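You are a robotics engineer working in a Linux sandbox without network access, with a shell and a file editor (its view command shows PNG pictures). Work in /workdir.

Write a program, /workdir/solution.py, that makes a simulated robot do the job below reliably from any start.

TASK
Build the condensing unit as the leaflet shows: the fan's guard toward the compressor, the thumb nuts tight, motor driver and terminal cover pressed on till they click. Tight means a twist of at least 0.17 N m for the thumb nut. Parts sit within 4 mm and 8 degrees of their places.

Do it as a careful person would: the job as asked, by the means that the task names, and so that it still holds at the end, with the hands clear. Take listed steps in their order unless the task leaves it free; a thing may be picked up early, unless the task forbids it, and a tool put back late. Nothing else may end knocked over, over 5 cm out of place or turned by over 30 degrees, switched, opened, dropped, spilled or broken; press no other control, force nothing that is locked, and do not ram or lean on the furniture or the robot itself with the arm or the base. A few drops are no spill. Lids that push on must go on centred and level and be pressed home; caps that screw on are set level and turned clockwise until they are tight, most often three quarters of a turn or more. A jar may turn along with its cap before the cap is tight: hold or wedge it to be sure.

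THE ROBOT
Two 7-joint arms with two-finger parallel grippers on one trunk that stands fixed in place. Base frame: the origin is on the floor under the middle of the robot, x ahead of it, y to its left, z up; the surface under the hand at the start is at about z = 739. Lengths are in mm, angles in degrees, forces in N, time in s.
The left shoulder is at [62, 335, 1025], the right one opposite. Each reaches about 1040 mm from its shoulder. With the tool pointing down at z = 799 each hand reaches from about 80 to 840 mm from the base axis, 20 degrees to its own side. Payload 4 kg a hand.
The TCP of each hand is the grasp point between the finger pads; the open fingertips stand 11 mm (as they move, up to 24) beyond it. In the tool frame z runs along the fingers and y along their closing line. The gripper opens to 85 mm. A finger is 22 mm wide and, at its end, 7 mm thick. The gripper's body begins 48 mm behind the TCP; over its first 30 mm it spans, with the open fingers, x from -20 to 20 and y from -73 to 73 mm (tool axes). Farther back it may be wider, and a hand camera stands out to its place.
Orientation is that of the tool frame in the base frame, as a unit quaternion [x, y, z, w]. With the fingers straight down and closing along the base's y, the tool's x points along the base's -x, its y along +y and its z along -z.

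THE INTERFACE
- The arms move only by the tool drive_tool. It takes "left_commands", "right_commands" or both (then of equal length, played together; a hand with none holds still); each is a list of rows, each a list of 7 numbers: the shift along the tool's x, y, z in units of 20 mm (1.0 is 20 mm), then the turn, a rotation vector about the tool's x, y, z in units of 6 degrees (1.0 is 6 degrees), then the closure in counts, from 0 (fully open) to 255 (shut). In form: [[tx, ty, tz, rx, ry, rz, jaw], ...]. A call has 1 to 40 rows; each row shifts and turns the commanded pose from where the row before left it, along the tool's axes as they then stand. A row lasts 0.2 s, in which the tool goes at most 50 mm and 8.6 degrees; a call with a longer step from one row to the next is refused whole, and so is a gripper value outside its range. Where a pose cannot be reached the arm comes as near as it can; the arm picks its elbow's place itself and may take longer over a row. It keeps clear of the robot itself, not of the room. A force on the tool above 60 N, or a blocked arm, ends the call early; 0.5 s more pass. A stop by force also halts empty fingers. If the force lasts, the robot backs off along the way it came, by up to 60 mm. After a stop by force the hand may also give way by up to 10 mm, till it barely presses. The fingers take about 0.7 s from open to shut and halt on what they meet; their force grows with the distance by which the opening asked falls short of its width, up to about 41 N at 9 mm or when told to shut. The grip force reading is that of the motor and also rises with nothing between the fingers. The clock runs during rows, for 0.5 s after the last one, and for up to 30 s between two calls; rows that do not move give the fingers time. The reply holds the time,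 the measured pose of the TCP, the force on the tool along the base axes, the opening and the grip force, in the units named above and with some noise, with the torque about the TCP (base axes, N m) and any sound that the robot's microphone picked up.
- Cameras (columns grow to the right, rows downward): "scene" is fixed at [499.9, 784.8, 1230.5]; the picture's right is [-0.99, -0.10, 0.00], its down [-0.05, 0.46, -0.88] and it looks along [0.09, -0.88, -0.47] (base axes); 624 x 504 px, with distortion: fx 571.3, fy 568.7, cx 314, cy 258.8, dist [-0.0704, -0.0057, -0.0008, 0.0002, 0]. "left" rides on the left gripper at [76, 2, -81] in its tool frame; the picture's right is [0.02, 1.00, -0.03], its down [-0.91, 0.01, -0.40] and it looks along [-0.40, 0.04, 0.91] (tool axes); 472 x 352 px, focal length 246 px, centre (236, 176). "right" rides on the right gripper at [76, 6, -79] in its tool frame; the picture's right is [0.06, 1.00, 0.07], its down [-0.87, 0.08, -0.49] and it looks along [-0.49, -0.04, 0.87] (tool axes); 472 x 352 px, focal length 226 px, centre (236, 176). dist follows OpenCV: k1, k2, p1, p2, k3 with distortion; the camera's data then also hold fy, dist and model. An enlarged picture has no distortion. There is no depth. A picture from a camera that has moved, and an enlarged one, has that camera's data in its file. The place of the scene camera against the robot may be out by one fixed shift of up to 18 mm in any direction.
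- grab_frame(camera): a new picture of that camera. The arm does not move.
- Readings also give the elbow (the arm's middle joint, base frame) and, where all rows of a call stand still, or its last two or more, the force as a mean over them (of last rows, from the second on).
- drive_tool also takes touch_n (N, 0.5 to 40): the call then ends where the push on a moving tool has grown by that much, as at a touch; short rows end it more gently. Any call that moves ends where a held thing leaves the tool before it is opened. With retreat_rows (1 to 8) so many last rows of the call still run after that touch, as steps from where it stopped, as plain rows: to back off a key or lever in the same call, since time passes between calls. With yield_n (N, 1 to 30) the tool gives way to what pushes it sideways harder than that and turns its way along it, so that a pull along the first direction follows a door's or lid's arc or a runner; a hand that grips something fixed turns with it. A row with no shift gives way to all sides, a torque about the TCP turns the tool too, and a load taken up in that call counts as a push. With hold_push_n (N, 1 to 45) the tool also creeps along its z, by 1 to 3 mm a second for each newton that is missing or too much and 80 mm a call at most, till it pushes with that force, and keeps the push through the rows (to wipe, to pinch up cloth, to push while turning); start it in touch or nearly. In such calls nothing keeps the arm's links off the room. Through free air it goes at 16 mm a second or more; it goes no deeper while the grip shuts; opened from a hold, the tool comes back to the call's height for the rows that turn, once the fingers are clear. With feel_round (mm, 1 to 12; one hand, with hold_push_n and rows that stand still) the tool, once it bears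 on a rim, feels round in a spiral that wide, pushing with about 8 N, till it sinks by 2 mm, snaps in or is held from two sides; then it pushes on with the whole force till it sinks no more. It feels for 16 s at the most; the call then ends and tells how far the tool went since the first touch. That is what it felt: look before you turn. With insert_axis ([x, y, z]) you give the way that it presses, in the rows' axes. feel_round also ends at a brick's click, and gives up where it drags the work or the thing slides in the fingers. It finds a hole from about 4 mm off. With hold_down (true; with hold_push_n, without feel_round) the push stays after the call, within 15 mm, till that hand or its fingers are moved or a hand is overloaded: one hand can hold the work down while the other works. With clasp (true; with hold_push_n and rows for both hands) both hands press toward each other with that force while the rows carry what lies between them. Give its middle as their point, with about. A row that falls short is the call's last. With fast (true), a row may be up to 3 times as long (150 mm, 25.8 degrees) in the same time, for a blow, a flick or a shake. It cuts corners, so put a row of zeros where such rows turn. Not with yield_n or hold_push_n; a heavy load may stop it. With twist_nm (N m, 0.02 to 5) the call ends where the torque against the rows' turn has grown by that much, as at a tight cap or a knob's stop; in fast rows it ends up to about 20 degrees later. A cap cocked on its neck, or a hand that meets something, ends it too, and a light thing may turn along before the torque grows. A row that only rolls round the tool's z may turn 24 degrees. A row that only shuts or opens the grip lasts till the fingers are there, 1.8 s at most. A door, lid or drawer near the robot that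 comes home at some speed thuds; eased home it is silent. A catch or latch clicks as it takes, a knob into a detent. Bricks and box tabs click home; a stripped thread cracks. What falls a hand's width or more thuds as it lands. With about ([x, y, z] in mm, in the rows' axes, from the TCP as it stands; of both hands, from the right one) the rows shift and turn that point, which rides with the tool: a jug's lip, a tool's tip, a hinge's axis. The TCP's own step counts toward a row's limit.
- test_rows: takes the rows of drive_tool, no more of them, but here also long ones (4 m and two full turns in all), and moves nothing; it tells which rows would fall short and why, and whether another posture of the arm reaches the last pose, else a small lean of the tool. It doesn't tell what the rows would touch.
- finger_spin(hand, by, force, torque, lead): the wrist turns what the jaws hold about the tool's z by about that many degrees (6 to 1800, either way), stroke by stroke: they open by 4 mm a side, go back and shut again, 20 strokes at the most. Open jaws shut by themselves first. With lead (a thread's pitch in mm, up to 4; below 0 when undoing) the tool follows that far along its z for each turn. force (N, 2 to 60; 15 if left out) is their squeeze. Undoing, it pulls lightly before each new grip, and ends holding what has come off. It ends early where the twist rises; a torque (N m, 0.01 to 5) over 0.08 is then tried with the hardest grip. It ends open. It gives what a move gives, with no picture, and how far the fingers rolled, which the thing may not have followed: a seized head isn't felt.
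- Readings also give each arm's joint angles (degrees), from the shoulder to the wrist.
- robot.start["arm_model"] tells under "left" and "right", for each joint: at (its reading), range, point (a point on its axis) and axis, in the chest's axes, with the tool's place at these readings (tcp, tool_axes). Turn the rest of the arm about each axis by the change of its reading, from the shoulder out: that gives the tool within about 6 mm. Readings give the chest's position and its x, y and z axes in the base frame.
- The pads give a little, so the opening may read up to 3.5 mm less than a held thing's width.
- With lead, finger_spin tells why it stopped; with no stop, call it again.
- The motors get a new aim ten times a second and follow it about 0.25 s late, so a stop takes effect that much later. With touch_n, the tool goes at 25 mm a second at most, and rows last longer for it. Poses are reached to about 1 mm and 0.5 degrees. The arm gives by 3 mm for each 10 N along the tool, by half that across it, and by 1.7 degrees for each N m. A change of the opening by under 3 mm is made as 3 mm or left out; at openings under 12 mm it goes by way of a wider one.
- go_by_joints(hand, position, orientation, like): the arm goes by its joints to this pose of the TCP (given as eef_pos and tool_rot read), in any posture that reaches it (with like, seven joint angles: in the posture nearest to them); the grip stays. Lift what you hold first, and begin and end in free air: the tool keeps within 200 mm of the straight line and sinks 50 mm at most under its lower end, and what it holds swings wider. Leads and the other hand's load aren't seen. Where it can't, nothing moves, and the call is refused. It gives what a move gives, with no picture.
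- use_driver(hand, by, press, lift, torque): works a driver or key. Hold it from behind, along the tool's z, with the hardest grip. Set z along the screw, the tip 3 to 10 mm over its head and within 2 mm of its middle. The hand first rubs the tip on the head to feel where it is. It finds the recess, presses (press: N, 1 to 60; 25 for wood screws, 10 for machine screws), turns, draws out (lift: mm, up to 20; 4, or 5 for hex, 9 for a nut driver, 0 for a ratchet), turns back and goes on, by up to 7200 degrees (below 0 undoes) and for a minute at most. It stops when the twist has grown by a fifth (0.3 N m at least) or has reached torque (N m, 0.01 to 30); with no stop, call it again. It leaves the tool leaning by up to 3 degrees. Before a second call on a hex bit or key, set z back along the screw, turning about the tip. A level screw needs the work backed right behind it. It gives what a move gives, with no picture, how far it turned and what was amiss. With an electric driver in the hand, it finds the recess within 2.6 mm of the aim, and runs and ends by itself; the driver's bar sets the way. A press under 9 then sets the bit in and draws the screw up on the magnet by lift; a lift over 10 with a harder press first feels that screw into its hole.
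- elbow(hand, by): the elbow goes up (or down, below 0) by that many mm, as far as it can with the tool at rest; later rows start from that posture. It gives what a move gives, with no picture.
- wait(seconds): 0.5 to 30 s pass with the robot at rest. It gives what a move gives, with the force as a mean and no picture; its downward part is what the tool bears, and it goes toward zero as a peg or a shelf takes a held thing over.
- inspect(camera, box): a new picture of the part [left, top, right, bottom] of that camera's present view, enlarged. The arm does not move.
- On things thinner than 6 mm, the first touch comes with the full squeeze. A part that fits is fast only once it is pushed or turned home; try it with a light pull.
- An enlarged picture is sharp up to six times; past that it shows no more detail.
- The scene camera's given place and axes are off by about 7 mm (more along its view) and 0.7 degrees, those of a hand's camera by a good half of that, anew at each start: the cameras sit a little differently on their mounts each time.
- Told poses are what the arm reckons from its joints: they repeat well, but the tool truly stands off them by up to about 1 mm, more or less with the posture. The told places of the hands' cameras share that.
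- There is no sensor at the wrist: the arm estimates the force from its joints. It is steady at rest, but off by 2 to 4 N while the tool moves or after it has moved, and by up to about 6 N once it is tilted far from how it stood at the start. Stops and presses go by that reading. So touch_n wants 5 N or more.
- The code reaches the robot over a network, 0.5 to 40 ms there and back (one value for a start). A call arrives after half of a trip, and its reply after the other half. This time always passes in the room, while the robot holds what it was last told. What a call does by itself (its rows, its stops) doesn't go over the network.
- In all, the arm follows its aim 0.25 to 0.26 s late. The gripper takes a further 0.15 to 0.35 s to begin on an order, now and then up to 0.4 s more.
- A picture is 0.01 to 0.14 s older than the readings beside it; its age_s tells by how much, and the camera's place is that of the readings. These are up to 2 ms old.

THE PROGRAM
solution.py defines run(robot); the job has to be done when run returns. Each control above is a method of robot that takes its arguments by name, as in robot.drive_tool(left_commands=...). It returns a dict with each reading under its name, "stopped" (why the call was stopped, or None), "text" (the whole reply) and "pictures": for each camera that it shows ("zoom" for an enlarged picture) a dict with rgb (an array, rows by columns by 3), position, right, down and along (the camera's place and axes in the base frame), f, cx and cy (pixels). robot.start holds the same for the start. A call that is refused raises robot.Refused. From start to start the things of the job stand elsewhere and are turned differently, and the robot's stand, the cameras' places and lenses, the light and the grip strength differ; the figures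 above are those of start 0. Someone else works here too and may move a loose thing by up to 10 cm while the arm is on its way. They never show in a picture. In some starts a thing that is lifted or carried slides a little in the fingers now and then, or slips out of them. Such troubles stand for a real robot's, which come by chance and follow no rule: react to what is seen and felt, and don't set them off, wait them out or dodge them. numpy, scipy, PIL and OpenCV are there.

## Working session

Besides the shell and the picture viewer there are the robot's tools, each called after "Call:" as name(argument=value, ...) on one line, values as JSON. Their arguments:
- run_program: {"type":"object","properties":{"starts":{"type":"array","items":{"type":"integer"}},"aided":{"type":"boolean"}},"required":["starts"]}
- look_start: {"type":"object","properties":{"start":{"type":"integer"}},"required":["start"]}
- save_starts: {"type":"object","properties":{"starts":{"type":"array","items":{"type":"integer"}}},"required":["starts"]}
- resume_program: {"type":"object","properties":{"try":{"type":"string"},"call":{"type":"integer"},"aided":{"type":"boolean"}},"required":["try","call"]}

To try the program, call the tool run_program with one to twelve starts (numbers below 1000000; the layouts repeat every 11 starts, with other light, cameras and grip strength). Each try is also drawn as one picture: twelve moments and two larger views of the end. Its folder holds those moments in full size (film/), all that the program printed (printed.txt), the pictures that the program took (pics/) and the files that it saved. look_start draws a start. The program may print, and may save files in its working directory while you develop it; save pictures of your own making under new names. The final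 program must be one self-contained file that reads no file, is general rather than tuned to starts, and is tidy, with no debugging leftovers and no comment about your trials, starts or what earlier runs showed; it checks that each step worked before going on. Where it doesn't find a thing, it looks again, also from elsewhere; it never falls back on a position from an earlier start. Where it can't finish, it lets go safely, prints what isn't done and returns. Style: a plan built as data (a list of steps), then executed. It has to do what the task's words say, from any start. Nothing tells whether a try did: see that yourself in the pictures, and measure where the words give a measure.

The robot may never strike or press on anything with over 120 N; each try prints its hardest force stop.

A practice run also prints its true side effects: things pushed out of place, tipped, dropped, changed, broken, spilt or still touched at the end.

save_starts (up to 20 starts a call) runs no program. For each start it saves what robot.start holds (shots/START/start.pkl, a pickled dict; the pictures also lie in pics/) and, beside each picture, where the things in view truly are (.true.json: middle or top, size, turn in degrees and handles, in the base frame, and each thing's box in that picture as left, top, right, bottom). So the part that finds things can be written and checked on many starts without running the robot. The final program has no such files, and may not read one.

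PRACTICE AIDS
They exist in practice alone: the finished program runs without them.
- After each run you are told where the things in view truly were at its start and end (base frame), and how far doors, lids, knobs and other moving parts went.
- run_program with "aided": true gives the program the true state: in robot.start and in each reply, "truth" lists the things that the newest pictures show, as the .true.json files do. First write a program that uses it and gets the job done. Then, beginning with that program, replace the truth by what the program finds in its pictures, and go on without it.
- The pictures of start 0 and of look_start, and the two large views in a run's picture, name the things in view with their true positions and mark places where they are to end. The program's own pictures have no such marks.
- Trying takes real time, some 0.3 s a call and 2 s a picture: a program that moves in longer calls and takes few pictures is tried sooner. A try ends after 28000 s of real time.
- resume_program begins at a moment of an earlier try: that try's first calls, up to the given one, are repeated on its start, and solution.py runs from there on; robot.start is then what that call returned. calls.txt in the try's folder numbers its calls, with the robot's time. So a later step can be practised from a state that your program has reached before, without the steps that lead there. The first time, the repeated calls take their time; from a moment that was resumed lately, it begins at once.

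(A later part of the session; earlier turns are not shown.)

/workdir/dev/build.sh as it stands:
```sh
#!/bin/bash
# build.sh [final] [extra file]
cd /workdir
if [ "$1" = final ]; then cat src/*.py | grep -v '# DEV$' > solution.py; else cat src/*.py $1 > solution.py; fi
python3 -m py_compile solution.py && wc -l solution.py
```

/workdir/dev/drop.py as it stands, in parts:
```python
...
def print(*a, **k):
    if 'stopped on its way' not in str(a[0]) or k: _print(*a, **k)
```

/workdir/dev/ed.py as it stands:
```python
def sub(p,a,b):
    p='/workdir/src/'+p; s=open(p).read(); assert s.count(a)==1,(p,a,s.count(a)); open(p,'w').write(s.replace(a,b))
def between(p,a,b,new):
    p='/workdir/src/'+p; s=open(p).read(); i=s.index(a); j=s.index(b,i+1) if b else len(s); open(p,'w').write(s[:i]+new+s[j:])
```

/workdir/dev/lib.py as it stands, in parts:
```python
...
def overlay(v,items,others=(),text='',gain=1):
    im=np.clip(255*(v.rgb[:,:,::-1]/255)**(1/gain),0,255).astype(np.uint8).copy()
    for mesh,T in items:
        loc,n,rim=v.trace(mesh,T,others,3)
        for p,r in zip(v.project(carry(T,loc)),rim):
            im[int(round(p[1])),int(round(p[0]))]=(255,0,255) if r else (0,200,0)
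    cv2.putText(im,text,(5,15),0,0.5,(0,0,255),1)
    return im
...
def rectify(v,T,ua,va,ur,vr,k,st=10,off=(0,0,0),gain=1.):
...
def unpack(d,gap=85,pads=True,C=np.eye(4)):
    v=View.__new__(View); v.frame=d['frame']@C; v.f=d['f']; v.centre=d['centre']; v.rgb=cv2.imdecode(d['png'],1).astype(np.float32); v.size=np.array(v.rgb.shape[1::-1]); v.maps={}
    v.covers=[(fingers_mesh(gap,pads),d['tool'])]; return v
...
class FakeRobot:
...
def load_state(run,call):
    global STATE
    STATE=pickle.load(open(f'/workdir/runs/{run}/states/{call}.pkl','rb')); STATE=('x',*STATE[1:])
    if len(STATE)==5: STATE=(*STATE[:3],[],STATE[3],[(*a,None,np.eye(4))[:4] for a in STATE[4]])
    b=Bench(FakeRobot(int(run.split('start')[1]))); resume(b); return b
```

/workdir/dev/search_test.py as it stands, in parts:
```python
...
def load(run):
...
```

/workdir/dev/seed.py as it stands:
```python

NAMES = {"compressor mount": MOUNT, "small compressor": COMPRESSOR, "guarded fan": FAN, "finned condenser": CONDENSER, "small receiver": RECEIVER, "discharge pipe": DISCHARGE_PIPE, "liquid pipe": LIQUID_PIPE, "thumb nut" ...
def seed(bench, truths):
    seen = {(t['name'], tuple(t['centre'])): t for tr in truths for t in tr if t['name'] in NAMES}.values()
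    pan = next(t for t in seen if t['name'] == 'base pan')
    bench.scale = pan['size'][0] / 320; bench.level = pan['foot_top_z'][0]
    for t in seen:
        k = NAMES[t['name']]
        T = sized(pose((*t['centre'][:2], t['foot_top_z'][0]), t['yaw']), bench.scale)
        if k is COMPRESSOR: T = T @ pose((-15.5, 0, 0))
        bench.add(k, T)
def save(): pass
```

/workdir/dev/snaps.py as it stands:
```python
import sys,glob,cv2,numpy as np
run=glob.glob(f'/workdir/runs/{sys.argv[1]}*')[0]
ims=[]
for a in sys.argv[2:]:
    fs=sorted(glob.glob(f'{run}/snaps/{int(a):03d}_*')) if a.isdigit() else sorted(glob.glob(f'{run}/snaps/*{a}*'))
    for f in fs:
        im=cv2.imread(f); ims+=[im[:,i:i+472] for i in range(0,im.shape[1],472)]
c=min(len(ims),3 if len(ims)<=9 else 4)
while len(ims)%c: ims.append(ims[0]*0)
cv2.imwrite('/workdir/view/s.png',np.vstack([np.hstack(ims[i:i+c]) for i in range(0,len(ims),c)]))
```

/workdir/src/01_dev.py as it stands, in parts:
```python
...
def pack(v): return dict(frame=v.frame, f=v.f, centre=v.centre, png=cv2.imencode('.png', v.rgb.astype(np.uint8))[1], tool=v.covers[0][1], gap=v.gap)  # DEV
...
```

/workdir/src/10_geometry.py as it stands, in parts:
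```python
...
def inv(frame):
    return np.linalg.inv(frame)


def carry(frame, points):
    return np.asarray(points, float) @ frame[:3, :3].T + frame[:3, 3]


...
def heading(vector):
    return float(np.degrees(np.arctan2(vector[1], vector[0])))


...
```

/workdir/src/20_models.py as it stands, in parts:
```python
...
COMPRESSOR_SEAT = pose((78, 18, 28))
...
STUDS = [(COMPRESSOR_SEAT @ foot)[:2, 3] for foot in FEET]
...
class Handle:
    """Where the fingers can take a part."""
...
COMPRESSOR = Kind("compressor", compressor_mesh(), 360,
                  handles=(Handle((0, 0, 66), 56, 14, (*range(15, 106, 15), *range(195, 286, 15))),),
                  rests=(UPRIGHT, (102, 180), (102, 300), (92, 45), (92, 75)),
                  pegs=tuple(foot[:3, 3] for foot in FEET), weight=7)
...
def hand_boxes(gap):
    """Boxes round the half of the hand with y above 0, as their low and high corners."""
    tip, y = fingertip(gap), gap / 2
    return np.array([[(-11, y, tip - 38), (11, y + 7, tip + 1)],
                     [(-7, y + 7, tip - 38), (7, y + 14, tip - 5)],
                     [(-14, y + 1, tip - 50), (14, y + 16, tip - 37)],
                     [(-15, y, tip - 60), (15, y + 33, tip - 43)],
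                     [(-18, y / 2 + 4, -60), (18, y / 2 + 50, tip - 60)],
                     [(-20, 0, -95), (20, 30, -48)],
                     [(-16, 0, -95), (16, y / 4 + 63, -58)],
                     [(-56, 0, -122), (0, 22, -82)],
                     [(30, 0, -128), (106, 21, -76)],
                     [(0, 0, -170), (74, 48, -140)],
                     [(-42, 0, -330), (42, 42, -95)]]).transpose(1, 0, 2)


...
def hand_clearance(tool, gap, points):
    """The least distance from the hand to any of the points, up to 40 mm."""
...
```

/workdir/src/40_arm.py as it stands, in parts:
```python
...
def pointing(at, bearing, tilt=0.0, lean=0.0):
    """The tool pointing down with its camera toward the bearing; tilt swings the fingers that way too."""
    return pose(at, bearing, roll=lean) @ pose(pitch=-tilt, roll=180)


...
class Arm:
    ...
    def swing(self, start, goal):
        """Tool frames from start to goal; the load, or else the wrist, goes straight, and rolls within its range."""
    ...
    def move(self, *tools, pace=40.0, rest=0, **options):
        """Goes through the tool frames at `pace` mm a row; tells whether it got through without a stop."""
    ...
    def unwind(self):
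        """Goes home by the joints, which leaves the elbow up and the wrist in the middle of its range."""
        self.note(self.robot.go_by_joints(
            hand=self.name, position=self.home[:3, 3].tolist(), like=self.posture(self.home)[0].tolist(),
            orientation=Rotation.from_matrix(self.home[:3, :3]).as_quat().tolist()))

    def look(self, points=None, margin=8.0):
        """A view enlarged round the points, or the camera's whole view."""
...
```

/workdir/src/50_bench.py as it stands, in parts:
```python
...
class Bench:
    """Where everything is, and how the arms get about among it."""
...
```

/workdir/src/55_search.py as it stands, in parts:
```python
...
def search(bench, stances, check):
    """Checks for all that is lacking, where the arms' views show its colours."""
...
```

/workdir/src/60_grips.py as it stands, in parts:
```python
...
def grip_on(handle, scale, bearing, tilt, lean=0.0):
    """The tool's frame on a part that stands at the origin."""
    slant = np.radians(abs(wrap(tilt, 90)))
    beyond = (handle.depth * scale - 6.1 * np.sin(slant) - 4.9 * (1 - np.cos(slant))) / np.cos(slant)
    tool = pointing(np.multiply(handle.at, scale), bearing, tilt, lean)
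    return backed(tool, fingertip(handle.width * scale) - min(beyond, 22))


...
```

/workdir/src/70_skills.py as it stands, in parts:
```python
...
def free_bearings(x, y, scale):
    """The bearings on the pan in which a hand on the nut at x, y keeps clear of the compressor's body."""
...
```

```bash
cd /workdir && sed -n 1,166p src/20_models.py; python3 - <<'E'
import pickle
f=open('/workdir/runs/033_start205/truth.pkl','rb')
seen=set()
try:
  while 1:
    c,n,t=pickle.load(f)
    if 270<c<296:
        for x in t:
            if x['name'] in('small compressor',) : print(c,{k:v for k,v in x.items() if k not in ('box','camera')})
except EOFError: pass
E
```

```text
# ---------------------------------------------------------------- the parts and the hand

COMPRESSOR_SEAT = pose((78, 18, 28))
FEET = [pose(yaw=angle) @ pose((62, 0, 0)) for angle in (120, 0, 240)]
STUDS = [(COMPRESSOR_SEAT @ foot)[:2, 3] for foot in FEET]
SLOT = pose((-75, 20, 0))
RING = pose((-22, -68, 0))


def port(x, y, top, neck):
    return lathe([(5, top - 12 - neck), (5, top - 14), (7.6, top - 12), (7.6, top), (5.7, top), (4.5, top - 1.3),
                  (4.5, top - 10), (0, top - 10)], "copper", pose((x, y, 0)), 24)


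def pan_mesh():
    def cup(bore, frame):
        return lathe([(bore + 3, 12), (bore + 3, 32), (bore + 1.3, 32), (bore, 29), (bore, 12), (bore - 1, 12)],
                     "grey", frame)

    def walls(x, y, top, colour, frame):
        shape = [(4, 12), (3, 12), (3, top - 0.3), (1.5, top), (0, top - 3), (0, 12), (-1, 12)]
        return oblong([(x + out, y + out, z) for out, z in shape], colour, frame)

    studs = [lathe([(3.95, 12), (3.95, 41.4), (2.75, 43), (0, 43)], "grey", pose((x, y, 0)), 16) for x, y in STUDS]
    return Mesh(bevelled(160, 100, 12, 2.6, "white"), *studs,
                cup(11.7, pose((-109, 80, 0))), cup(11.7, pose((-109, -40, 0))), cup(20.8, RING),
                walls(13.3, 46.8, 30, "grey", SLOT), walls(35.5, 13.5, 20, "black", pose((112, -76, 0))),
                block(40, 8, 11, 12.1, "blue", pose((-100, -86, 0))))


def mount_mesh():
    return Mesh(lathe([(4.45, 0), (13.85, 0), (13.85, 5), (12.4, 8), (13.85, 11), (13.85, 16), (4.45, 16), (4.45, 0),
                       (5, 0)], "black"))


def nut_mesh():
    return Mesh(lathe([(4, 0), (6.9, 0), (7.9, 1), (7.9, 5), (10.6, 5), (11.8, 6.2), (11.8, 14.6), (10.6, 16), (4, 16),
                       (4, 0), (5, 0)], "yellow"))


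def cover_mesh():
    return Mesh(lathe([(0, 10), (9.2, 10), (9.2, 1.3), (10.35, 0), (12.65, 0), (12.65, 16.8), (11.45, 18), (0, 18)],
                      "yellow"))


def receiver_mesh():
    return Mesh(lathe([(0, 0), (20, 0), (20, 89), (16, 100), (5, 106)], "red"), port(0, 0, 130, 12))


def compressor_mesh():
    eyes = [lathe([(4.5, 0), (11.7, 0), (11.7, 4), (4.5, 4), (4.5, 0), (5, 0)], "black", foot, 24) for foot in FEET]
    legs = [prism([(-47, -19.1), (-5.5, -10.1), (-5.5, 10.1), (-47, 19.1)], 0, 4, "black", foot) for foot in FEET]
    return Mesh(*eyes, *legs, port(-16, 8, 114, 22),
                lathe([(0, 2), (27.9, 2), (27.9, 67), (28.4, 68.3), (28.4, 73), (25, 82), (0, 83)], "black"),
                lathe([(9, 80), (9, 91.2), (8, 92.2), (0, 92.2)], "yellow", pose((11, -6, 0))),
                lathe([(0, 18), (4, 18), (11.3, 24), (11.3, 66), (4, 72), (4, 82), (5, 82), (5, 87.3), (4, 88.3),
                       (0, 88.3)], "black black black black copper blue", pose((20, 34.6, 0)), 24))


def driver_mesh():
    fins = [block(0.85, 12, 37, 50, "grey", pose((x, 0, 0))) for x in np.linspace(-32, 32, 13)]
    return Mesh(bevelled(35, 13, 34, 2, "blue"), block(33, 12, 34, 37, "grey"),
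                block(25, 13.1, 13.8, 27.2, "white"), *fins)


def condenser_mesh():
    headers = [lathe([(0, 0), (11, 0), (11, 116), (7.6, 116), (7.6, 130), (5.7, 130), (4.5, 128.7), (4.5, 120),
                      (0, 120)], "grey grey grey copper", pose((0, y, 0)), 24) for y in (-60, 60)]
    return Mesh(*headers, block(8.9, 55, 24.5, 113.6, "grey"))


def pipe_mesh(span, radius, length, colour):
    bend = [(span / 2 - 16.4 * t * t, 34 - 16.4 * (1 - t) ** 2) for t in np.linspace(0, 1, 7)]
    half = [(span / 2, 0), *bend]
    return Mesh(tube([(-x, z) for x, z in half] + half[::-1], 3.95, "copper"),
                lathe([(3.95, -length - 7), (radius, -length), (radius, length), (3.95, length + 7)], colour,
                      pose((0, 0, 34), pitch=90), 24))


@dataclass
class Handle:
    """Where the fingers can take a part."""
    at: tuple
    width: float            # between the pads
    depth: float            # how far past its middle the fingertips go
    bearings: tuple = (0,)  # where the hand's camera may be, seen from the part
    leans: tuple = (0,)     # sideways leans of the hand that it allows
    squeeze: float = 12     # how far under the width the jaws are told to go
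    lift: float = 25        # how far the hand rises till the part hangs free


@dataclass(eq=False)
class Kind:
    """A kind of thing."""
    name: str
    mesh: Mesh
    period: float               # the turn after which it looks the same, 0 if it is round
    handles: tuple = ()
    rests: tuple = ((0, 0),)    # how it can rest on the bench, the best way first: tipped by how much, and which way
    pegs: tuple = ((0, 0, 0),)  # the points that have to meet the seat
    flip: float = 360           # the roll after which it looks the same
    weight: float = 0           # N, where it matters
    slender: bool = False       # it can roll between the pads, and its ends need a closer look

    def __post_init__(self):
        self.points = self.mesh.scatter(int(min(self.mesh.areas.sum() / 14, 7000)))[0]
        rolls, yaws = np.arange(0, 360, self.flip), np.arange(0, 360, self.period or 15)
        self.turns = np.array([pose(self.mesh.middle * UP, yaw, roll=roll) @ pose(-self.mesh.middle * UP)
                               for roll in rolls for yaw in yaws])

    def bottom(self, frame):
        return carry(frame, self.mesh.quads)[..., 2].min()

    def stance(self, scale, tip=0, way=0):
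        """Its frame when it rests on the origin, tipped like that."""
        frame = sized(pose(pitch=tip) @ pose(yaw=-way), scale) @ pose(-self.mesh.middle * UP)
        return raised(frame, -self.bottom(frame))

    def period_in(self, frame):
        """The turn about the vertical after which it looks the same."""
        return self.period if abs(tilt_of(frame) - 90) > 85 else 360


UPRIGHT, ON_SIDE, UPSIDE_DOWN = (0, 0), (90, 0), (180, 0)
EIGHTHS = 0, -22.5, 22.5, -45, 45

PAN = Kind("base pan", pan_mesh(), 360)
BOARD = Kind("parts board", Mesh(block(90, 120, 0, 15, "wood")), 180)
MOUNT = Kind("mount", mount_mesh(), 0,
             handles=(Handle((0, 0, 11), 27, 8, squeeze=5), Handle((0, 0, 8), 16, 4, leans=(90,), squeeze=5)),
             rests=(UPRIGHT, ON_SIDE), flip=180)
NUT = Kind("thumb nut", nut_mesh(), 0,
           handles=(Handle((0, 0, 12), 24.5, 8), Handle((0, 0, 4), 24.5, 9.5), Handle((0, 0, 8), 16, 5, leans=(90,))),
           rests=(UPRIGHT, ON_SIDE, UPSIDE_DOWN, (45, 0)))
COVER = Kind("terminal cover", cover_mesh(), 0,
             handles=(Handle((0, 0, 13), 25.3, 7), Handle((0, 0, 5), 25.3, 10), Handle((0, 0, 9), 18, 4, leans=(90,))),
             rests=(UPRIGHT, ON_SIDE, UPSIDE_DOWN))
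COMPRESSOR = Kind("compressor", compressor_mesh(), 360,
                  handles=(Handle((0, 0, 66), 56, 14, (*range(15, 106, 15), *range(195, 286, 15))),),
                  rests=(UPRIGHT, (102, 180), (102, 300), (92, 45), (92, 75)),
                  pegs=tuple(foot[:3, 3] for foot in FEET), weight=7)
DRIVER = Kind("motor driver", driver_mesh(), 180,
              handles=(Handle((0, 0, 30), 26, 14), Handle((0, 0, 22), 70, 9, (90,))),
              rests=(UPRIGHT, ON_SIDE, (90, 90), UPSIDE_DOWN), pegs=((-35, 0, 0), (35, 0, 0)))
FAN = Kind("fan", Mesh(block(12.5, 46, 0, 92, "black")), 360,
           handles=(Handle((0, 0, 78), 25, 18, (90, 270)),),
           rests=(UPRIGHT, ON_SIDE), pegs=((0, -46, 0), (0, 46, 0)), flip=90)
RECEIVER = Kind("receiver", receiver_mesh(), 0, handles=(Handle((0, 0, 84), 40, 12),), rests=(UPRIGHT, ON_SIDE))
CONDENSER = Kind("condenser", condenser_mesh(), 180,
                 handles=(Handle((0, 0, 107), 18, 12, (90,)),
                          Handle((0, 60, 129.5), 15.2, 6.5, (0, 180), squeeze=4, lift=130)),
                 rests=(UPRIGHT, ON_SIDE), pegs=((0, -60, 0), (0, 60, 0)))
LIQUID_PIPE = Kind("liquid pipe", pipe_mesh(91.4, 10.9, 20, "black"), 180,
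                   handles=(Handle((0, 0, 34), 21, 14, leans=EIGHTHS), Handle((45.7, 0, 11), 7.5, 6, (90, 270))),
                   rests=((90, 90),), pegs=((-45.7, 0, 0), (45.7, 0, 0)), slender=True)
DISCHARGE_PIPE = Kind("discharge pipe", pipe_mesh(179.3, 8.9, 28, "copper"), 180,
                      handles=(Handle((0, 0, 34), 17.5, 14, leans=EIGHTHS), Handle((89.65, 0, 11), 7.5, 6, (90, 270))),
                      rests=((90, 90),), pegs=((-89.65, 0, 0), (89.65, 0, 0)), slender=True)

WIDE = 85.0


def fingertip(gap):
    """How far the fingertips stand beyond the TCP; they swing on links."""
271 {'name': 'small compressor', 'centre': [658.0, 30.0, 837.0], 'size': [124.0, 139.0, 122.0], 'yaw': -97.0, 'tilt': 0, 'foot_top_z': [775.0, 898.0]}
272 {'name': 'small compressor', 'centre': [658.0, 30.0, 837.0], 'size': [124.0, 139.0, 122.0], 'yaw': -97.0, 'tilt': 0, 'foot_top_z': [775.0, 898.0]}
273 {'name': 'small compressor', 'centre': [658.0, 30.0, 837.0], 'size': [124.0, 139.0, 122.0], 'yaw': -97.0, 'tilt': 0, 'foot_top_z': [775.0, 898.0]}
274 {'name': 'small compressor', 'centre': [658.0, 30.0, 837.0], 'size': [124.0, 139.0, 122.0], 'yaw': -97.0, 'tilt': 0, 'foot_top_z': [775.0, 898.0]}
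275 {'name': 'small compressor', 'centre': [658.0, 30.0, 837.0], 'size': [124.0, 139.0, 122.0], 'yaw': -97.0, 'tilt': 0, 'foot_top_z': [775.0, 898.0]}
276 {'name': 'small compressor', 'centre': [658.0, 30.0, 837.0], 'size': [124.0, 139.0, 122.0], 'yaw': -97.0, 'tilt': 0, 'foot_top_z': [775.0, 898.0]}
277 {'name': 'small compressor', 'centre': [658.0, 30.0, 837.0], 'size': [124.0, 139.0, 122.0], 'yaw': -97.0, 'tilt': 0, 'foot_top_z': [775.0, 898.0]}
278 {'name': 'small compressor', 'centre': [658.0, 30.0, 837.0], 'size': [124.0, 139.0, 122.0], 'yaw': -97.0, 'tilt': 0, 'foot_top_z': [775.0, 898.0]}
279 {'name': 'small compressor', 'centre': [658.0, 30.0, 837.0], 'size': [124.0, 139.0, 122.0], 'yaw': -97.0, 'tilt': 0, 'foot_top_z': [775.0, 898.0]}
280 {'name': 'small compressor', 'centre': [658.0, 30.0, 837.0], 'size': [124.0, 139.0, 122.0], 'yaw': -97.0, 'tilt': 0, 'foot_top_z': [775.0, 898.0]}
281 {'name': 'small compressor', 'centre': [658.0, 30.0, 837.0], 'size': [124.0, 139.0, 122.0], 'yaw': -97.0, 'tilt': 0, 'foot_top_z': [775.0, 898.0]}
282 {'name': 'small compressor', 'centre': [658.0, 30.0, 837.0], 'size': [124.0, 139.0, 122.0], 'yaw': -97.0, 'tilt': 0, 'foot_top_z': [775.0, 898.0]}
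283 {'name': 'small compressor', 'centre': [658.0, 30.0, 837.0], 'size': [124.0, 139.0, 122.0], 'yaw': -97.0, 'tilt': 0, 'foot_top_z': [775.0, 898.0]}
284 {'name': 'small compressor', 'centre': [653.0, 32.0, 837.0], 'size': [124.0, 139.0, 122.0], 'yaw': -98.0, 'tilt': 0, 'foot_top_z': [775.0, 898.0]}
285 {'name': 'small compressor', 'centre': [653.0, 32.0, 837.0], 'size': [124.0, 139.0, 122.0], 'yaw': -98.0, 'tilt': 0, 'foot_top_z': [775.0, 898.0]}
286 {'name': 'small compressor', 'centre': [653.0, 32.0, 837.0], 'size': [124.0, 139.0, 122.0], 'yaw': -98.0, 'tilt': 0, 'foot_top_z': [775.0, 898.0]}
287 {'name': 'small compressor', 'centre': [652.0, 32.0, 837.0], 'size': [124.0, 139.0, 122.0], 'yaw': -98.0, 'tilt': 0, 'foot_top_z': [775.0, 898.0]}
288 {'name': 'small compressor', 'centre': [652.0, 32.0, 837.0], 'size': [124.0, 139.0, 122.0], 'yaw': -98.0, 'tilt': 0, 'foot_top_z': [775.0, 898.0]}
289 {'name': 'small compressor', 'centre': [652.0, 32.0, 837.0], 'size': [124.0, 139.0, 122.0], 'yaw': -98.0, 'tilt': 0, 'foot_top_z': [775.0, 898.0]}
290 {'name': 'small compressor', 'centre': [641.0, 33.0, 837.0], 'size': [124.0, 139.0, 122.0], 'yaw': -101.0, 'tilt': 0, 'foot_top_z': [775.0, 898.0]}
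291 {'name': 'small compressor', 'centre': [641.0, 33.0, 836.0], 'size': [124.0, 139.0, 122.0], 'yaw': -101.0, 'tilt': 0, 'foot_top_z': [775.0, 898.0]}
292 {'name': 'small compressor', 'centre': [641.0, 33.0, 836.0], 'size': [124.0, 139.0, 122.0], 'yaw': -101.0, 'tilt': 0, 'foot_top_z': [775.0, 898.0]}
293 {'name': 'small compressor', 'centre': [641.0, 33.0, 836.0], 'size': [124.0, 139.0, 122.0], 'yaw': -101.0, 'tilt': 0, 'foot_top_z': [775.0, 898.0]}
294 {'name': 'small compressor', 'centre': [641.0, 33.0, 837.0], 'size': [124.0, 139.0, 122.0], 'yaw': -101.0, 'tilt': 0, 'foot_top_z': [775.0, 898.0]}
295 {'name': 'small compressor', 'centre': [641.0, 33.0, 837.0], 'size': [124.0, 139.0, 122.0], 'yaw': -101.0, 'tilt': 0, 'foot_top_z': [775.0, 898.0]}
```

```bash
cd /workdir && grep -h "stopped in row" runs/033_start205/log.txt runs/033_start208/log.txt | grep twist | cut -c1-215; ls runs/033_start205/film; python3 dev/snaps.py 033_start205 _288_ _295_
```

```text
290 drive_tool {'left_commands': 37, 'twist_nm': 1.2} 646.3 [706.9, 70.9, 814.0] [-0.2, -2.5, -0.9] [0.17, -0.08, -0.2] 34.4 0.0 [18.7, 76.9, -36.8, 17.6, 38.3, 93.4, -47.2] ['stopped in row 5 (left hand): the torqu
425 drive_tool {'left_commands': 37, 'twist_nm': 1.2} 1048.3 [696.5, 65.9, 810.5] [-0.3, -3.0, -0.8] [0.11, -0.21, 0.08] 34.7 1.4 [17.3, 71.5, -31.5, 31.1, 33.4, 84.5, -48.0] ['stopped in row 5 (left hand): the torq
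432 drive_tool {'left_commands': 37, 'twist_nm': 1.2} 1056.1 [691.0, 69.2, 813.9] [-3.0, 2.1, 2.2] [-0.33, -0.43, -0.31] 34.4 0.1 [14.8, 71.3, -39.7, 34.0, 40.4, 84.7, -49.1] ['stopped in row 5 (left hand): the torq
456 drive_tool {'left_commands': 37, 'twist_nm': 1.2} 1116.6 [687.5, 65.8, 812.2] [-0.8, -5.6, 0.2] [0.4, 0.0, 0.1] 34.4 0.0 [14.8, 70.0, -36.2, 36.4, 36.1, 82.2, -36.6] ['stopped in row 5 (left hand): the torque gr
463 drive_tool {'left_commands': 37, 'twist_nm': 1.2} 1124.2 [684.4, 64.3, 810.6] [0.5, -6.8, -2.9] [0.58, 0.01, 0.27] 34.4 0.0 [14.5, 71.3, -42.3, 36.2, 43.3, 84.3, -46.7] ['stopped in row 5 (left hand): the torque
470 drive_tool {'left_commands': 37, 'twist_nm': 1.2} 1132.3 [681.7, 65.5, 810.6] [-0.8, -6.0, -2.6] [0.64, -0.24, -0.04] 34.4 0.2 [13.9, 71.1, -43.4, 37.3, 44.0, 84.1, -49.1] ['stopped in row 5 (left hand): the tor
477 drive_tool {'left_commands': 37, 'twist_nm': 1.2} 1140.0 [677.1, 64.2, 809.5] [0.7, -3.7, -1.8] [0.2, -0.11, 0.08] 34.4 0.0 [13.3, 70.7, -44.1, 39.2, 44.3, 83.3, -49.4] ['stopped in row 5 (left hand): the torque
484 drive_tool {'left_commands': 37, 'twist_nm': 1.2} 1147.9 [677.1, 65.6, 811.0] [-1.1, -4.0, -1.1] [0.39, -0.16, 0.07] 34.4 0.0 [13.1, 70.8, -45.5, 39.5, 46.2, 83.8, -48.7] ['stopped in row 5 (left hand): the torq
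271 drive_tool {'right_commands': 37, 'twist_nm': 1.2} 607.5 [763.1, -249.6, 806.1] [0.4, -1.7, 3.2] [0.27, 0.15, -0.08] 34.3 0.7 [13.4, 72.0, 40.0, 30.5, -41.6, 84.5, -0.8] ['stopped in row 5 (right hand): the torq
278 drive_tool {'right_commands': 37, 'twist_nm': 1.2} 615.7 [763.4, -250.6, 806.2] [-0.7, -0.7, 1.2] [0.05, 0.09, 0.03] 34.0 0.0 [13.9, 71.7, 41.3, 31.6, -42.8, 84.0, 0.7] ['stopped in row 5 (right hand): the torqu
285 drive_tool {'right_commands': 37, 'twist_nm': 1.2} 626.8 [763.7, -250.6, 806.2] [-1.7, 0.3, 0.7] [-0.05, -0.17, -0.02] 34.0 0.0 [12.8, 71.7, 38.0, 30.7, -40.1, 84.0, -1.0] ['stopped in row 13 (right hand): the t
00_0s.png
01_58s.png
02_128s.png
03_195s.png
04_281s.png
05_455s.png
06_640s.png
07_1000s.png
08_1170s.png
09_1389s.png
10_1731s.png
11_1932s.png
```

```bash
cd /workdir && cat > /tmp/t.py <<'E'
import pickle,re,sys
def show(run,a,b,xy):
    f=open(f'/workdir/runs/{run}/truth.pkl','rb'); T={}
    try:
      while 1:
        c,n,t=pickle.load(f); T[c]=t
    except EOFError: pass
    for l in open(f'/workdir/runs/{run}/log.txt'):
        n=int(l.split()[0])
        if a<=n<=b and 'drive' in l:
            m=re.search(r": (\d+).*?\} [\d.]+ (\[.*?\]) (\[.*?\]) (\[.*?\]) (\S+) (\S+) (\[.*?\])",l)
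            nut=[x for x in T.get(n,[]) if x['name']=='thumb nut' and abs(x['centre'][0]-xy[0])+abs(x['centre'][1]-xy[1])<40]
            print(n,*m.groups()[:5],eval(m.group(7))[-1],'stop' if 'stopped' in l else '',[(x['centre'],x['yaw']) for x in nut][:1])
show('033_start205',449,477,(685,68))
show('033_start208',264,290,(763,-249))
E
python3 /tmp/t.py; python3 - <<'E'
exec(open('/workdir/dev/lib.py').read())
for s in (.93,1,1.075):
    print([ (free_bearings(*st,s)[[0,-1]]-heading(st-COMPRESSOR_SEAT[:2,3])) for st in STUDS])
print(Bench(FakeRobot(0)).arms[0].hand)
E
```

```text
449 30 [687.6, 68.8, 840.8] [0.3, -1.4, -3.3] [0.01, -0.19, -0.05] 34.4 -24.5  [([688.0, 68.0, 792.0], -85.0)]
451 5 [689.1, 67.3, 814.2] [0.5, -2.6, 3.3] [0.24, 0.15, -0.22] 34.4 -24.7  [([688.0, 68.0, 792.0], -85.0)]
453 9 [688.7, 67.8, 809.9] [-1.3, -2.1, -0.7] [0.23, -0.21, -0.28] 34.4 -71.4  [([688.0, 68.0, 792.0], -85.0)]
455 1 [688.6, 68.0, 811.3] [-1.7, -1.5, -0.7] [0.06, -0.3, -0.34] 34.4 -71.3  [([688.0, 68.0, 792.0], -85.0)]
456 37 [687.5, 65.8, 812.2] [-0.8, -5.6, 0.2] [0.4, 0.0, 0.1] 34.4 -36.6 stop [([688.0, 68.0, 791.0], -134.0)]
457 2 [687.4, 64.5, 812.1] [-0.5, -4.5, 0.8] [0.31, 0.05, 0.07] 34.4 -36.5  [([688.0, 68.0, 791.0], -134.0)]
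458 3 [688.2, 63.2, 812.8] [2.6, -11.1, -2.5] [0.94, -0.03, 0.4] 34.4 -35.6  [([688.0, 68.0, 791.0], -134.0)]
460 8 [689.8, 76.0, 809.8] [-0.4, -1.7, -1.6] [0.26, -0.2, -0.06] 34.4 -81.7  [([688.0, 68.0, 791.0], -134.0)]
462 1 [687.9, 68.6, 811.1] [-0.8, -2.5, -1.0] [0.19, -0.16, 0.0] 34.4 -83.2  [([688.0, 68.0, 791.0], -134.0)]
463 37 [684.4, 64.3, 810.6] [0.5, -6.8, -2.9] [0.58, 0.01, 0.27] 34.4 -46.7 stop [([685.0, 68.0, 791.0], -172.0)]
464 2 [684.2, 63.2, 810.9] [-0.4, -5.7, -2.0] [0.51, -0.03, 0.2] 34.4 -46.6  [([685.0, 68.0, 791.0], -172.0)]
465 4 [686.4, 63.7, 813.0] [0.0, -10.9, -0.9] [1.01, -0.06, 0.36] 34.4 -38.4  [([685.0, 68.0, 791.0], -179.0)]
467 8 [690.6, 76.6, 809.4] [-1.3, -1.0, -1.6] [-0.04, -0.19, -0.18] 34.4 -85.0  [([685.0, 68.0, 791.0], -179.0)]
469 1 [684.2, 67.6, 810.6] [0.5, -2.3, -1.4] [0.2, -0.08, -0.18] 34.4 -86.5  [([685.0, 68.0, 791.0], -179.0)]
470 37 [681.7, 65.5, 810.6] [-0.8, -6.0, -2.6] [0.64, -0.24, -0.04] 34.4 -49.1 stop [([681.0, 68.0, 791.0], 144.0)]
471 2 [681.8, 64.7, 810.8] [-1.1, -5.4, -3.0] [0.58, -0.22, -0.05] 34.4 -48.8  [([681.0, 68.0, 791.0], 144.0)]
472 4 [683.6, 63.1, 812.4] [1.1, -10.3, 0.0] [0.72, -0.03, 0.34] 34.4 -39.1  [([681.0, 68.0, 791.0], 137.0)]
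474 8 [685.5, 75.5, 808.4] [1.7, -1.1, -1.9] [0.11, 0.03, -0.12] 34.4 -85.9  [([681.0, 68.0, 791.0], 137.0)]
476 1 [680.0, 67.7, 810.6] [0.6, -2.1, -0.5] [0.19, -0.02, -0.23] 34.4 -87.3  [([681.0, 68.0, 791.0], 137.0)]
477 37 [677.1, 64.2, 809.5] [0.7, -3.7, -1.8] [0.2, -0.11, 0.08] 34.4 -49.4 stop [([678.0, 68.0, 791.0], 100.0)]
264 1 [764.0, -249.6, 806.5] [0.2, 0.1, 1.5] [-0.01, 0.12, -0.15] 33.7 34.8  [([763.0, -249.0, 786.0], 117.0)]
265 37 [764.1, -249.1, 806.7] [-1.2, 0.2, 1.7] [-0.05, -0.01, 0.14] 33.7 -14.0  [([763.0, -249.0, 785.0], -108.0)]
266 3 [762.8, -250.0, 806.6] [1.2, -0.4, 3.9] [0.04, 0.33, -0.05] 33.7 -14.4  [([763.0, -249.0, 785.0], -108.0)]
268 9 [764.1, -250.0, 805.1] [0.9, 0.4, 2.2] [-0.09, 0.21, -0.09] 33.7 34.8  [([763.0, -249.0, 785.0], -108.0)]
270 1 [763.4, -248.9, 805.1] [-0.8, 0.1, 1.3] [0.06, -0.03, -0.11] 33.7 34.2  [([763.0, -249.0, 785.0], -108.0)]
271 37 [763.1, -249.6, 806.1] [0.4, -1.7, 3.2] [0.27, 0.15, -0.08] 34.3 -0.8 stop [([763.0, -249.0, 785.0], -144.0)]
272 2 [763.6, -250.8, 806.1] [-0.8, -0.3, 1.2] [-0.07, 0.03, 0.0] 34.0 -1.0  [([763.0, -249.0, 785.0], -144.0)]
273 4 [763.5, -250.4, 807.0] [-0.2, -3.3, 4.7] [0.25, 0.23, 0.0] 34.0 -13.6  [([763.0, -249.0, 785.0], -144.0)]
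275 9 [764.0, -248.3, 802.5] [0.4, -1.8, 1.8] [0.31, 0.25, -0.11] 34.0 34.8  [([763.0, -249.0, 785.0], -144.0)]
277 1 [763.5, -248.2, 806.1] [1.2, -0.7, 1.6] [0.12, 0.31, -0.08] 34.0 35.2  [([763.0, -249.0, 785.0], -144.0)]
278 37 [763.4, -250.6, 806.2] [-0.7, -0.7, 1.2] [0.05, 0.09, 0.03] 34.0 0.7 stop [([763.0, -249.0, 785.0], 174.0)]
279 2 [763.1, -251.0, 806.1] [0.5, -2.1, 1.7] [0.2, 0.23, 0.06] 34.0 0.5  [([763.0, -249.0, 785.0], 174.0)]
280 4 [764.2, -249.5, 806.8] [-0.8, -2.1, 5.0] [0.21, 0.23, 0.05] 34.0 -13.9  [([763.0, -249.0, 785.0], 174.0)]
282 9 [763.1, -248.6, 802.3] [0.1, -0.3, 1.0] [0.04, 0.16, 0.17] 34.0 35.0  [([763.0, -249.0, 785.0], 177.0)]
284 1 [763.6, -249.7, 804.9] [0.7, -1.4, -0.4] [0.26, 0.27, -0.17] 34.0 34.9  [([763.0, -249.0, 785.0], 177.0)]
285 37 [763.7, -250.6, 806.2] [-1.7, 0.3, 0.7] [-0.05, -0.17, -0.02] 34.0 -1.0 stop [([763.0, -249.0, 785.0], 80.0)]
286 2 [763.5, -250.8, 806.0] [0.2, -1.5, 2.5] [0.21, 0.26, -0.04] 34.0 -1.3  [([763.0, -249.0, 785.0], 80.0)]
287 4 [763.4, -250.0, 806.7] [0.1, -3.6, 6.5] [0.38, 0.38, 0.03] 34.0 -14.4  [([763.0, -249.0, 785.0], 80.0)]
289 9 [763.4, -249.0, 802.1] [0.3, -0.5, 2.7] [0.09, 0.21, -0.02] 34.0 33.7  [([763.0, -249.0, 785.0], 80.0)]
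[array([-15.,  34.]), array([-34.,  15.]), array([-33.,  34.])]
[array([-15.,  35.]), array([-35.,  16.]), array([-35.,  35.])]
[array([-15.,  35.]), array([-35.,  16.]), array([-35.,  35.])]
309.50029079146276
```

View /workdir/runs/033_start205/film/06_640s.png

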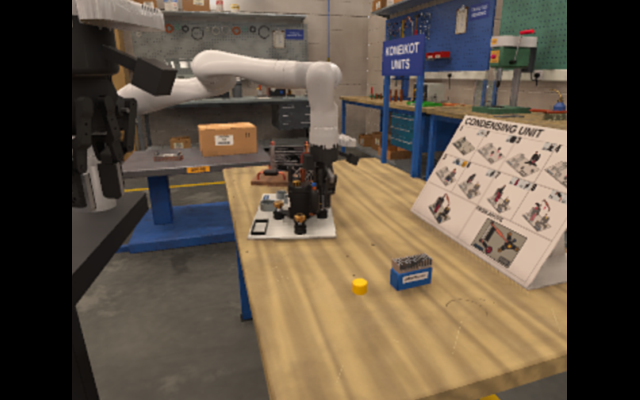

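```bash
cd /workdir && cat > dev/handlook.py <<'E'


def run(robot):
    bench = Bench(robot); left, right = bench.arms
    for arm in bench.arms: arm.unwind()
    out = []
    at = np.array([520, 120, 1000.])
    right.move(*right.swing(right.tool, pointing((520, -130, 960), 90, 100)), rest=2)
    for bearing in (90, 45, 0):
        left.move(*left.swing(left.tool, pointing(at, bearing)), rest=2)
        v = right.look(carry(left.tool, np.array(list(itertools.product((-60, 20), (-50, 50), (-60, -150))))))
        out.append((left.tool, pack(v)))
    pickle.dump(out, open('hand.pkl', 'wb'))
E
dev/build.sh dev/handlook.py
```

```text
2123 solution.py
```

Call:
run_program(starts=[205], aided=true)

```text
start 205: the program ran to its end; ended at 37 s after 12 calls; force stops 0; side effects: none; picture: runs/034_start205/film.png
truly, at the start (base frame, mm): compressor mount middle [631.0, -245.0, 754.0], turned -86.0 degrees; compressor mount middle [602.0, -32.0, 754.0], turned -126.0 degrees; compressor mount middle [627.0, -74.0, 754.0], turned -73.0 degrees; small compressor middle [833.0, -124.0, 806.0], turned -54.0 degrees; guarded fan middle [705.0, 345.0, 795.0], turned -74.0 degrees; finned condenser middle [678.0, 525.0, 822.0], turned 75.0 degrees; small receiver middle [730.0, 442.0, 822.0], turned 102.0 degrees; liquid pipe middle [602.0, 473.0, 776.0], turned 165.0 degrees; thumb nut middle [534.0, -83.0, 754.0], turned -78.0 degrees; thumb nut middle [716.0, -78.0, 754.0], turned -119.0 degrees; thumb nut middle [620.0, -146.0, 754.0], turned -81.0 degrees; terminal cover middle [723.0, -275.0, 755.0], turned -118.0 degrees; motor driver middle [824.0, -271.0, 772.0], turned 10.0 degrees; base pan middle [730.0, 138.0, 769.0], turned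 -83.0 degrees; parts board middle [677.0, 521.0, 753.0], turned -105.0 degrees
truly, at the end (base frame, mm): compressor mount middle [631.0, -245.0, 754.0], turned -86.0 degrees; compressor mount middle [602.0, -32.0, 754.0], turned -126.0 degrees; compressor mount middle [627.0, -74.0, 754.0], turned -73.0 degrees; small compressor middle [833.0, -124.0, 806.0], turned -54.0 degrees; guarded fan middle [705.0, 345.0, 795.0], turned -74.0 degrees; finned condenser middle [678.0, 525.0, 822.0], turned 75.0 degrees; small receiver middle [730.0, 442.0, 822.0], turned 102.0 degrees; discharge pipe middle [696.0, 591.0, 775.0], turned 165.0 degrees; liquid pipe middle [602.0, 473.0, 776.0], turned 165.0 degrees; thumb nut middle [534.0, -83.0, 754.0], turned -78.0 degrees; thumb nut middle [716.0, -78.0, 754.0], turned -119.0 degrees; thumb nut middle [620.0, -146.0, 754.0], turned -81.0 degrees; terminal cover middle [723.0, -275.0, 755.0], turned -118.0 degrees; motor driver middle [824.0, -271.0, 772.0], turned 10.0 degrees; base pan middle [730.0, 138.0, 769.0], turned -83.0 degrees
```

```bash
cd /workdir && python3 - <<'E'
exec(open('/workdir/dev/lib.py').read())
D=pickle.load(open('runs/034_start205/hand.pkl','rb'))
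b=load_state('033_start205',72); C=b.arms[1].correction
ims=[]
T,d=D[0]; v=unpack(d,C=C); ims.append(rectify(v,T,1,2,(-60,60),(-160,-50),4,off=(-50,0,0),gain=2.2))
T,d=D[2]; v=unpack(d,C=C); ims.append(rectify(v,T,0,2,(-80,40),(-160,-50),4,gain=2.2))
raw=[overlay(unpack(d,C=C),[],gain=2.2) for T,d in D]
top=np.hstack(raw); bot=np.hstack(ims); bot=np.pad(bot,[(0,0),(0,top.shape[1]-bot.shape[1]),(0,0)])
cv2.imwrite('view/s.png',np.vstack([top,bot])); print('ok',[carry(inv(T),unpack(d,C=C).eye) for T,d in D])
E
```

```text
ok [array([-361.36, -103.52,  -31.94]), array([-327.96,  184.29,  -28.9 ]), array([-101.37,  361.58,  -31.15])]
```

View /workdir/view/s.png

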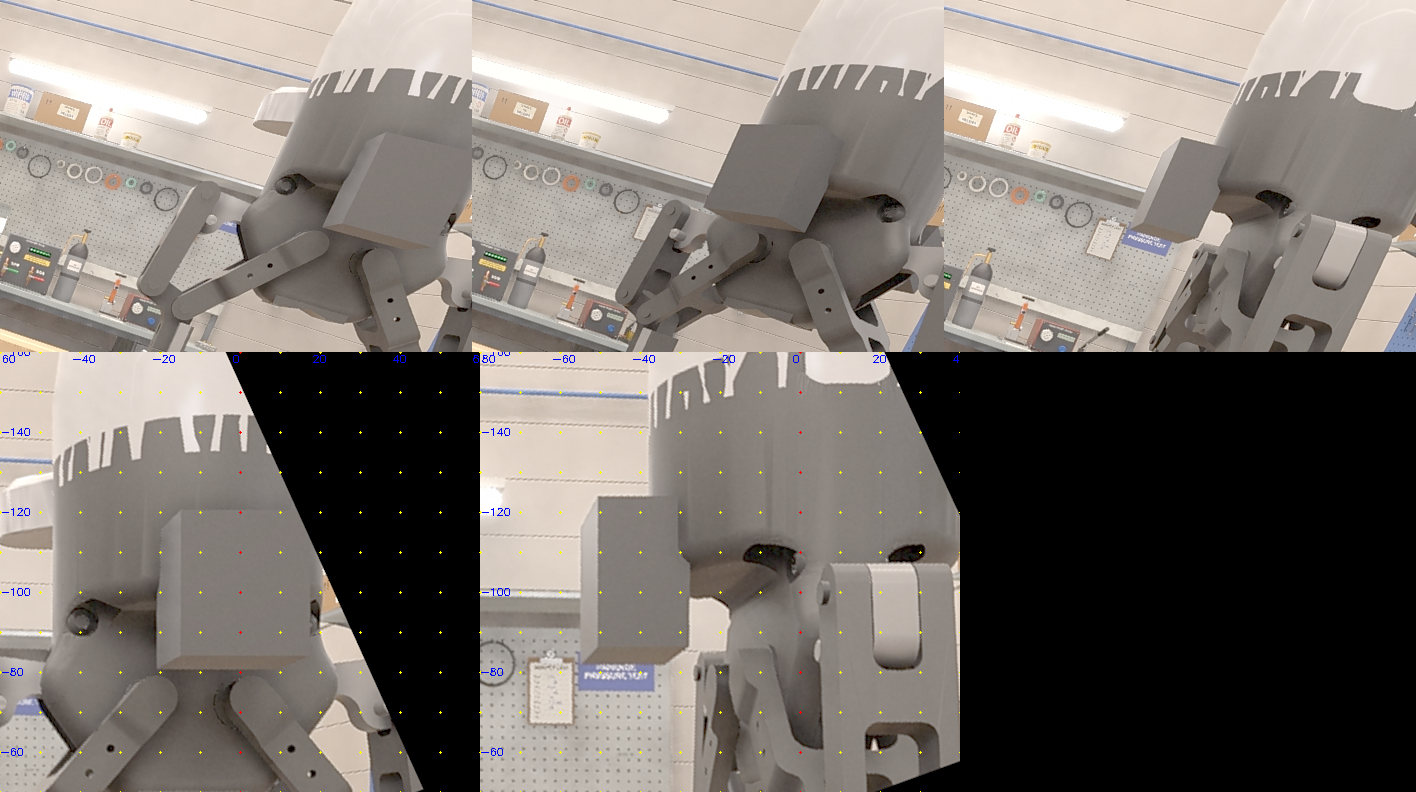

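```bash
cd /workdir && for r in runs/032_start20[023] runs/033_*; do echo -n "$r stops: $(grep twist_nm $r/log.txt | grep -c stopped) : "; awk '/  tighten /{a=b;b=c;c=d;d=$NF;n++;ang=$(NF-1)} /==/{if(n>3)printf "[%s n=%d: %s %s %s %s] ",ang,n,a,b,c,d;n=0}' $r/dev.txt; echo; done; python3 - <<'E'
exec(open('dev/ed.py').read())
sub('20_models.py','[(-56, 0, -122), (0, 22, -82)]','[(-52, 0, -121), (0, 16, -84)]')
exec(open('/workdir/dev/lib.py').read())
for depth in (8,6,5):
  for s in (.93,.97,1,1.02,1.04,1.075):
    out=[]
    for x,y in STUDS:
        body=carry(COMPRESSOR_SEAT,COMPRESSOR.points)-(x,y,31); body=body[body[:,2]>8]*s
        h=Handle((0,0,12),24.5,depth); rel=np.arange(-60,61)
        ok=rel[[hand_clearance(grip_on(h,s,b+heading((x,y)-COMPRESSOR_SEAT[:2,3]),0),h.width*s+8,body)>3.5 for b in rel]]
        out.append([(int(r[0]),int(r[-1])) for r in np.split(ok,np.flatnonzero(np.diff(ok)>1)+1) if len(r)])
    print(depth,s,out)
E
```

```text
runs/032_start200 stops: 0 : [60 n=11: -0.32 -0.52 0.03 -0.4] [60 n=10: -0.25 -0.85 -0.74 -0.52] [60 n=11: -1.06 -0.56 -1.24 -1.1] 
runs/032_start202 stops: 3 : [60 n=10: -1.25 -1.18 -1.02 -1.56] [60 n=9: -0.21 -1.16 -0.53 -0.68] [60 n=10: -1.0 -1.38 -1.49 -1.41] 
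runs/032_start203 stops: 0 : [60 n=12: -0.94 -0.45 -0.55 -0.37] [60 n=12: 0.51 -0.49 -0.51 -0.24] [60 n=11: -0.09 -0.46 -0.72 -0.86] 
runs/033_start204 stops: 0 : [50 n=12: -0.78 -0.75 -1.26 -1.35] [51 n=11: 0.24 -0.16 -0.62 -0.24] [70 n=9: -0.07 -1.04 -0.67 -0.66] 
runs/033_start205 stops: 8 : [50 n=6: 2.14 1.99 2.72 1.44] [50 n=12: 0.07 -0.26 -0.53 -0.34] [70 n=10: -0.35 -0.44 -0.56 -0.51] 
runs/033_start206 stops: 0 : [50 n=12: 0.23 -0.3 -0.35 -0.01] [50 n=12: -0.01 -0.67 -0.06 -0.7] [68 n=9: 0.61 -0.08 -0.02 0.11] 
runs/033_start207 stops: 0 : [49 n=12: 0.97 0.56 -0.61 0.24] [51 n=13: 0.22 0.08 -0.08 -0.03] [55 n=13: 0.08 0.07 -0.47 0.03] 
runs/033_start208 stops: 3 : [50 n=9: 2.02 2.14 1.69 1.67] [49 n=12: -0.91 -0.87 -1.13 -0.94] [70 n=10: -0.69 -0.92 -0.99 -0.78] 
runs/033_start209 stops: 0 : [49 n=14: -0.57 -0.42 -0.83 -0.79] [49 n=13: 0.3 -0.76 -0.55 -0.45] [59 n=11: -0.22 -0.85 -0.68 -0.44] 
runs/033_start210 stops: 0 : [50 n=13: -0.86 -1.25 -1.27 -1.07] [51 n=12: -0.58 -1.29 -1.74 -1.36] [70 n=10: -1.02 -1.82 -1.5 -1.62] 
runs/033_start212 stops: 0 : [49 n=12: 0.11 -0.34 -0.29 0.07] [49 n=12: 0.18 -0.39 -0.07 0.13] [67 n=9: 0.36 0.29 0.09 0.25] 
8 0.93 [[(-15, 34)], [(-34, 15)], [(-33, 34)]]
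8 0.97 [[(-16, 35)], [(-35, 16)], [(-35, 35)]]
8 1 [[(22, 36)], [(-36, 16)], [(-36, -7), (-2, 27), (32, 36)]]
8 1.02 [[(22, 37)], [(-37, 16)], [(-37, -4), (1, 30), (35, 37)]]
8 1.04 [[(22, 37)], [(-37, 16)], [(-37, 37)]]
8 1.075 [[(21, 38)], [(-38, 16)], [(-38, 38)]]
6 0.93 [[(-15, 35)], [(-34, 15)], [(-34, 35)]]
6 0.97 [[(-16, 35)], [(-35, 16)], [(-35, 35)]]
6 1 [[(20, 36)], [(-36, 17)], [(-36, 36)]]
6 1.02 [[(22, 37)], [(-37, 17)], [(-37, 37)]]
6 1.04 [[(22, 37)], [(-37, 16)], [(-37, 37)]]
6 1.075 [[(21, 38)], [(-38, 17)], [(-38, 38)]]
5 0.93 [[(-15, 35)], [(-34, 15)], [(-34, 35)]]
5 0.97 [[(-16, 35)], [(-35, 16)], [(-35, 36)]]
5 1 [[(-17, 36)], [(-36, 17)], [(-36, 36)]]
5 1.02 [[(21, 37)], [(-37, 17)], [(-37, 37)]]
5 1.04 [[(22, 37)], [(-37, 17)], [(-37, 37)]]
5 1.075 [[(21, 38)], [(-38, 17)], [(-38, 38)]]
```

```bash
cd /workdir && grep twist_nm runs/032_start202/log.txt | grep stopped | cut -c1-200; grep -A24 "== tighten thumb nut 1" runs/032_start202/dev.txt | grep "  nut" | sed -E 's/ +/ /g' | tail -5; cat dev/plan_test.py
```

```text
368 drive_tool {'right_commands': 37, 'twist_nm': 1.2} 932.4 [719.5, -61.5, 798.9] [-3.4, -1.5, 4.6] [0.07, -0.04, 0.19] 24.4 35.4 [27.0, 74.3, 37.3, 24.7, -39.4, 86.9, 12.0] ['stopped in row 4 (right
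375 drive_tool {'right_commands': 37, 'twist_nm': 1.2} 942.8 [719.4, -60.6, 799.0] [3.2, 0.7, -0.3] [-0.04, -0.02, 0.1] 33.2 0.0 [28.3, 75.6, 42.3, 22.1, -41.6, 89.0, -19.5] ['stopped in row 5 (right 
382 drive_tool {'right_commands': 37, 'twist_nm': 1.2} 950.8 [720.0, -61.3, 799.4] [-1.5, -0.1, 2.4] [-0.21, -0.06, -0.52] 24.8 35.8 [28.2, 74.1, 39.2, 25.6, -39.7, 86.3, 12.6] ['stopped in row 4 (rig
[366] nut [-1.36 -0.71 -1.45] 0.89 [[720.0, -60.0, 778.0], 129.0, 0]
[373] nut [-0.31 0.01 0.08] 0.9 [[720.0, -60.0, 778.0], 120.0, 0]
[380] nut [-0.4 -0.36 0.16] 0.85 [[719.0, -61.0, 778.0], 85.0, 0]
[387] nut [-0.12 -0.29 -0.54] 0.86 [[719.0, -61.0, 778.0], 66.0, 0]
[394] nut [ 1.3 1.51 -2.55] 0.85 [[649.0, -146.0, 784.0], 106.0, 0]
exec(open('dev/lib.py').read())
out=[]
def dev(*a): out.append(a[-1])
for n in range(11):
    b,wide,zoom=load_survey(n); t0=time.time(); out=[]; pan=b.first(PAN)
    for name,action,done,*args in PLAN[1:]:
        if action is install:
            seat,=args; frame=seat.frame(b)
            t=min([t for t in b.all(seat.kind) if not t.seat],key=lambda t:norm(t.at-frame[:3,3]))
            o=Grips(b,t,t.frame).best(frame,seat.entry); o=o and o.note; t.frame=frame; t.seat=seat
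            out.append(seat.kind.name.split()[-1][:4]+':'+(f'{o[0][0]}{o[2]}'+(f'/{o[4]}' if o[4] else '')+f'({o[5]+o[6]:.0f})' if o else 'NONE'))
        elif action is draw_near and not done(b):
            t1=time.time(); m,move,hit=plan_slide(b,pan); b.shift(pan,trail(pan.frame,carry(inv(pan.frame),m.at),move)[-1]); out.append(round(time.time()-t1,1))
        elif action is tighten: a=best_stroke(b,pan.frame,args[0].points[0][1][:2]); out.append(f'{a[1].name[0]}{a[0]}')
    print(n,*out,round(time.time()-t0))
```

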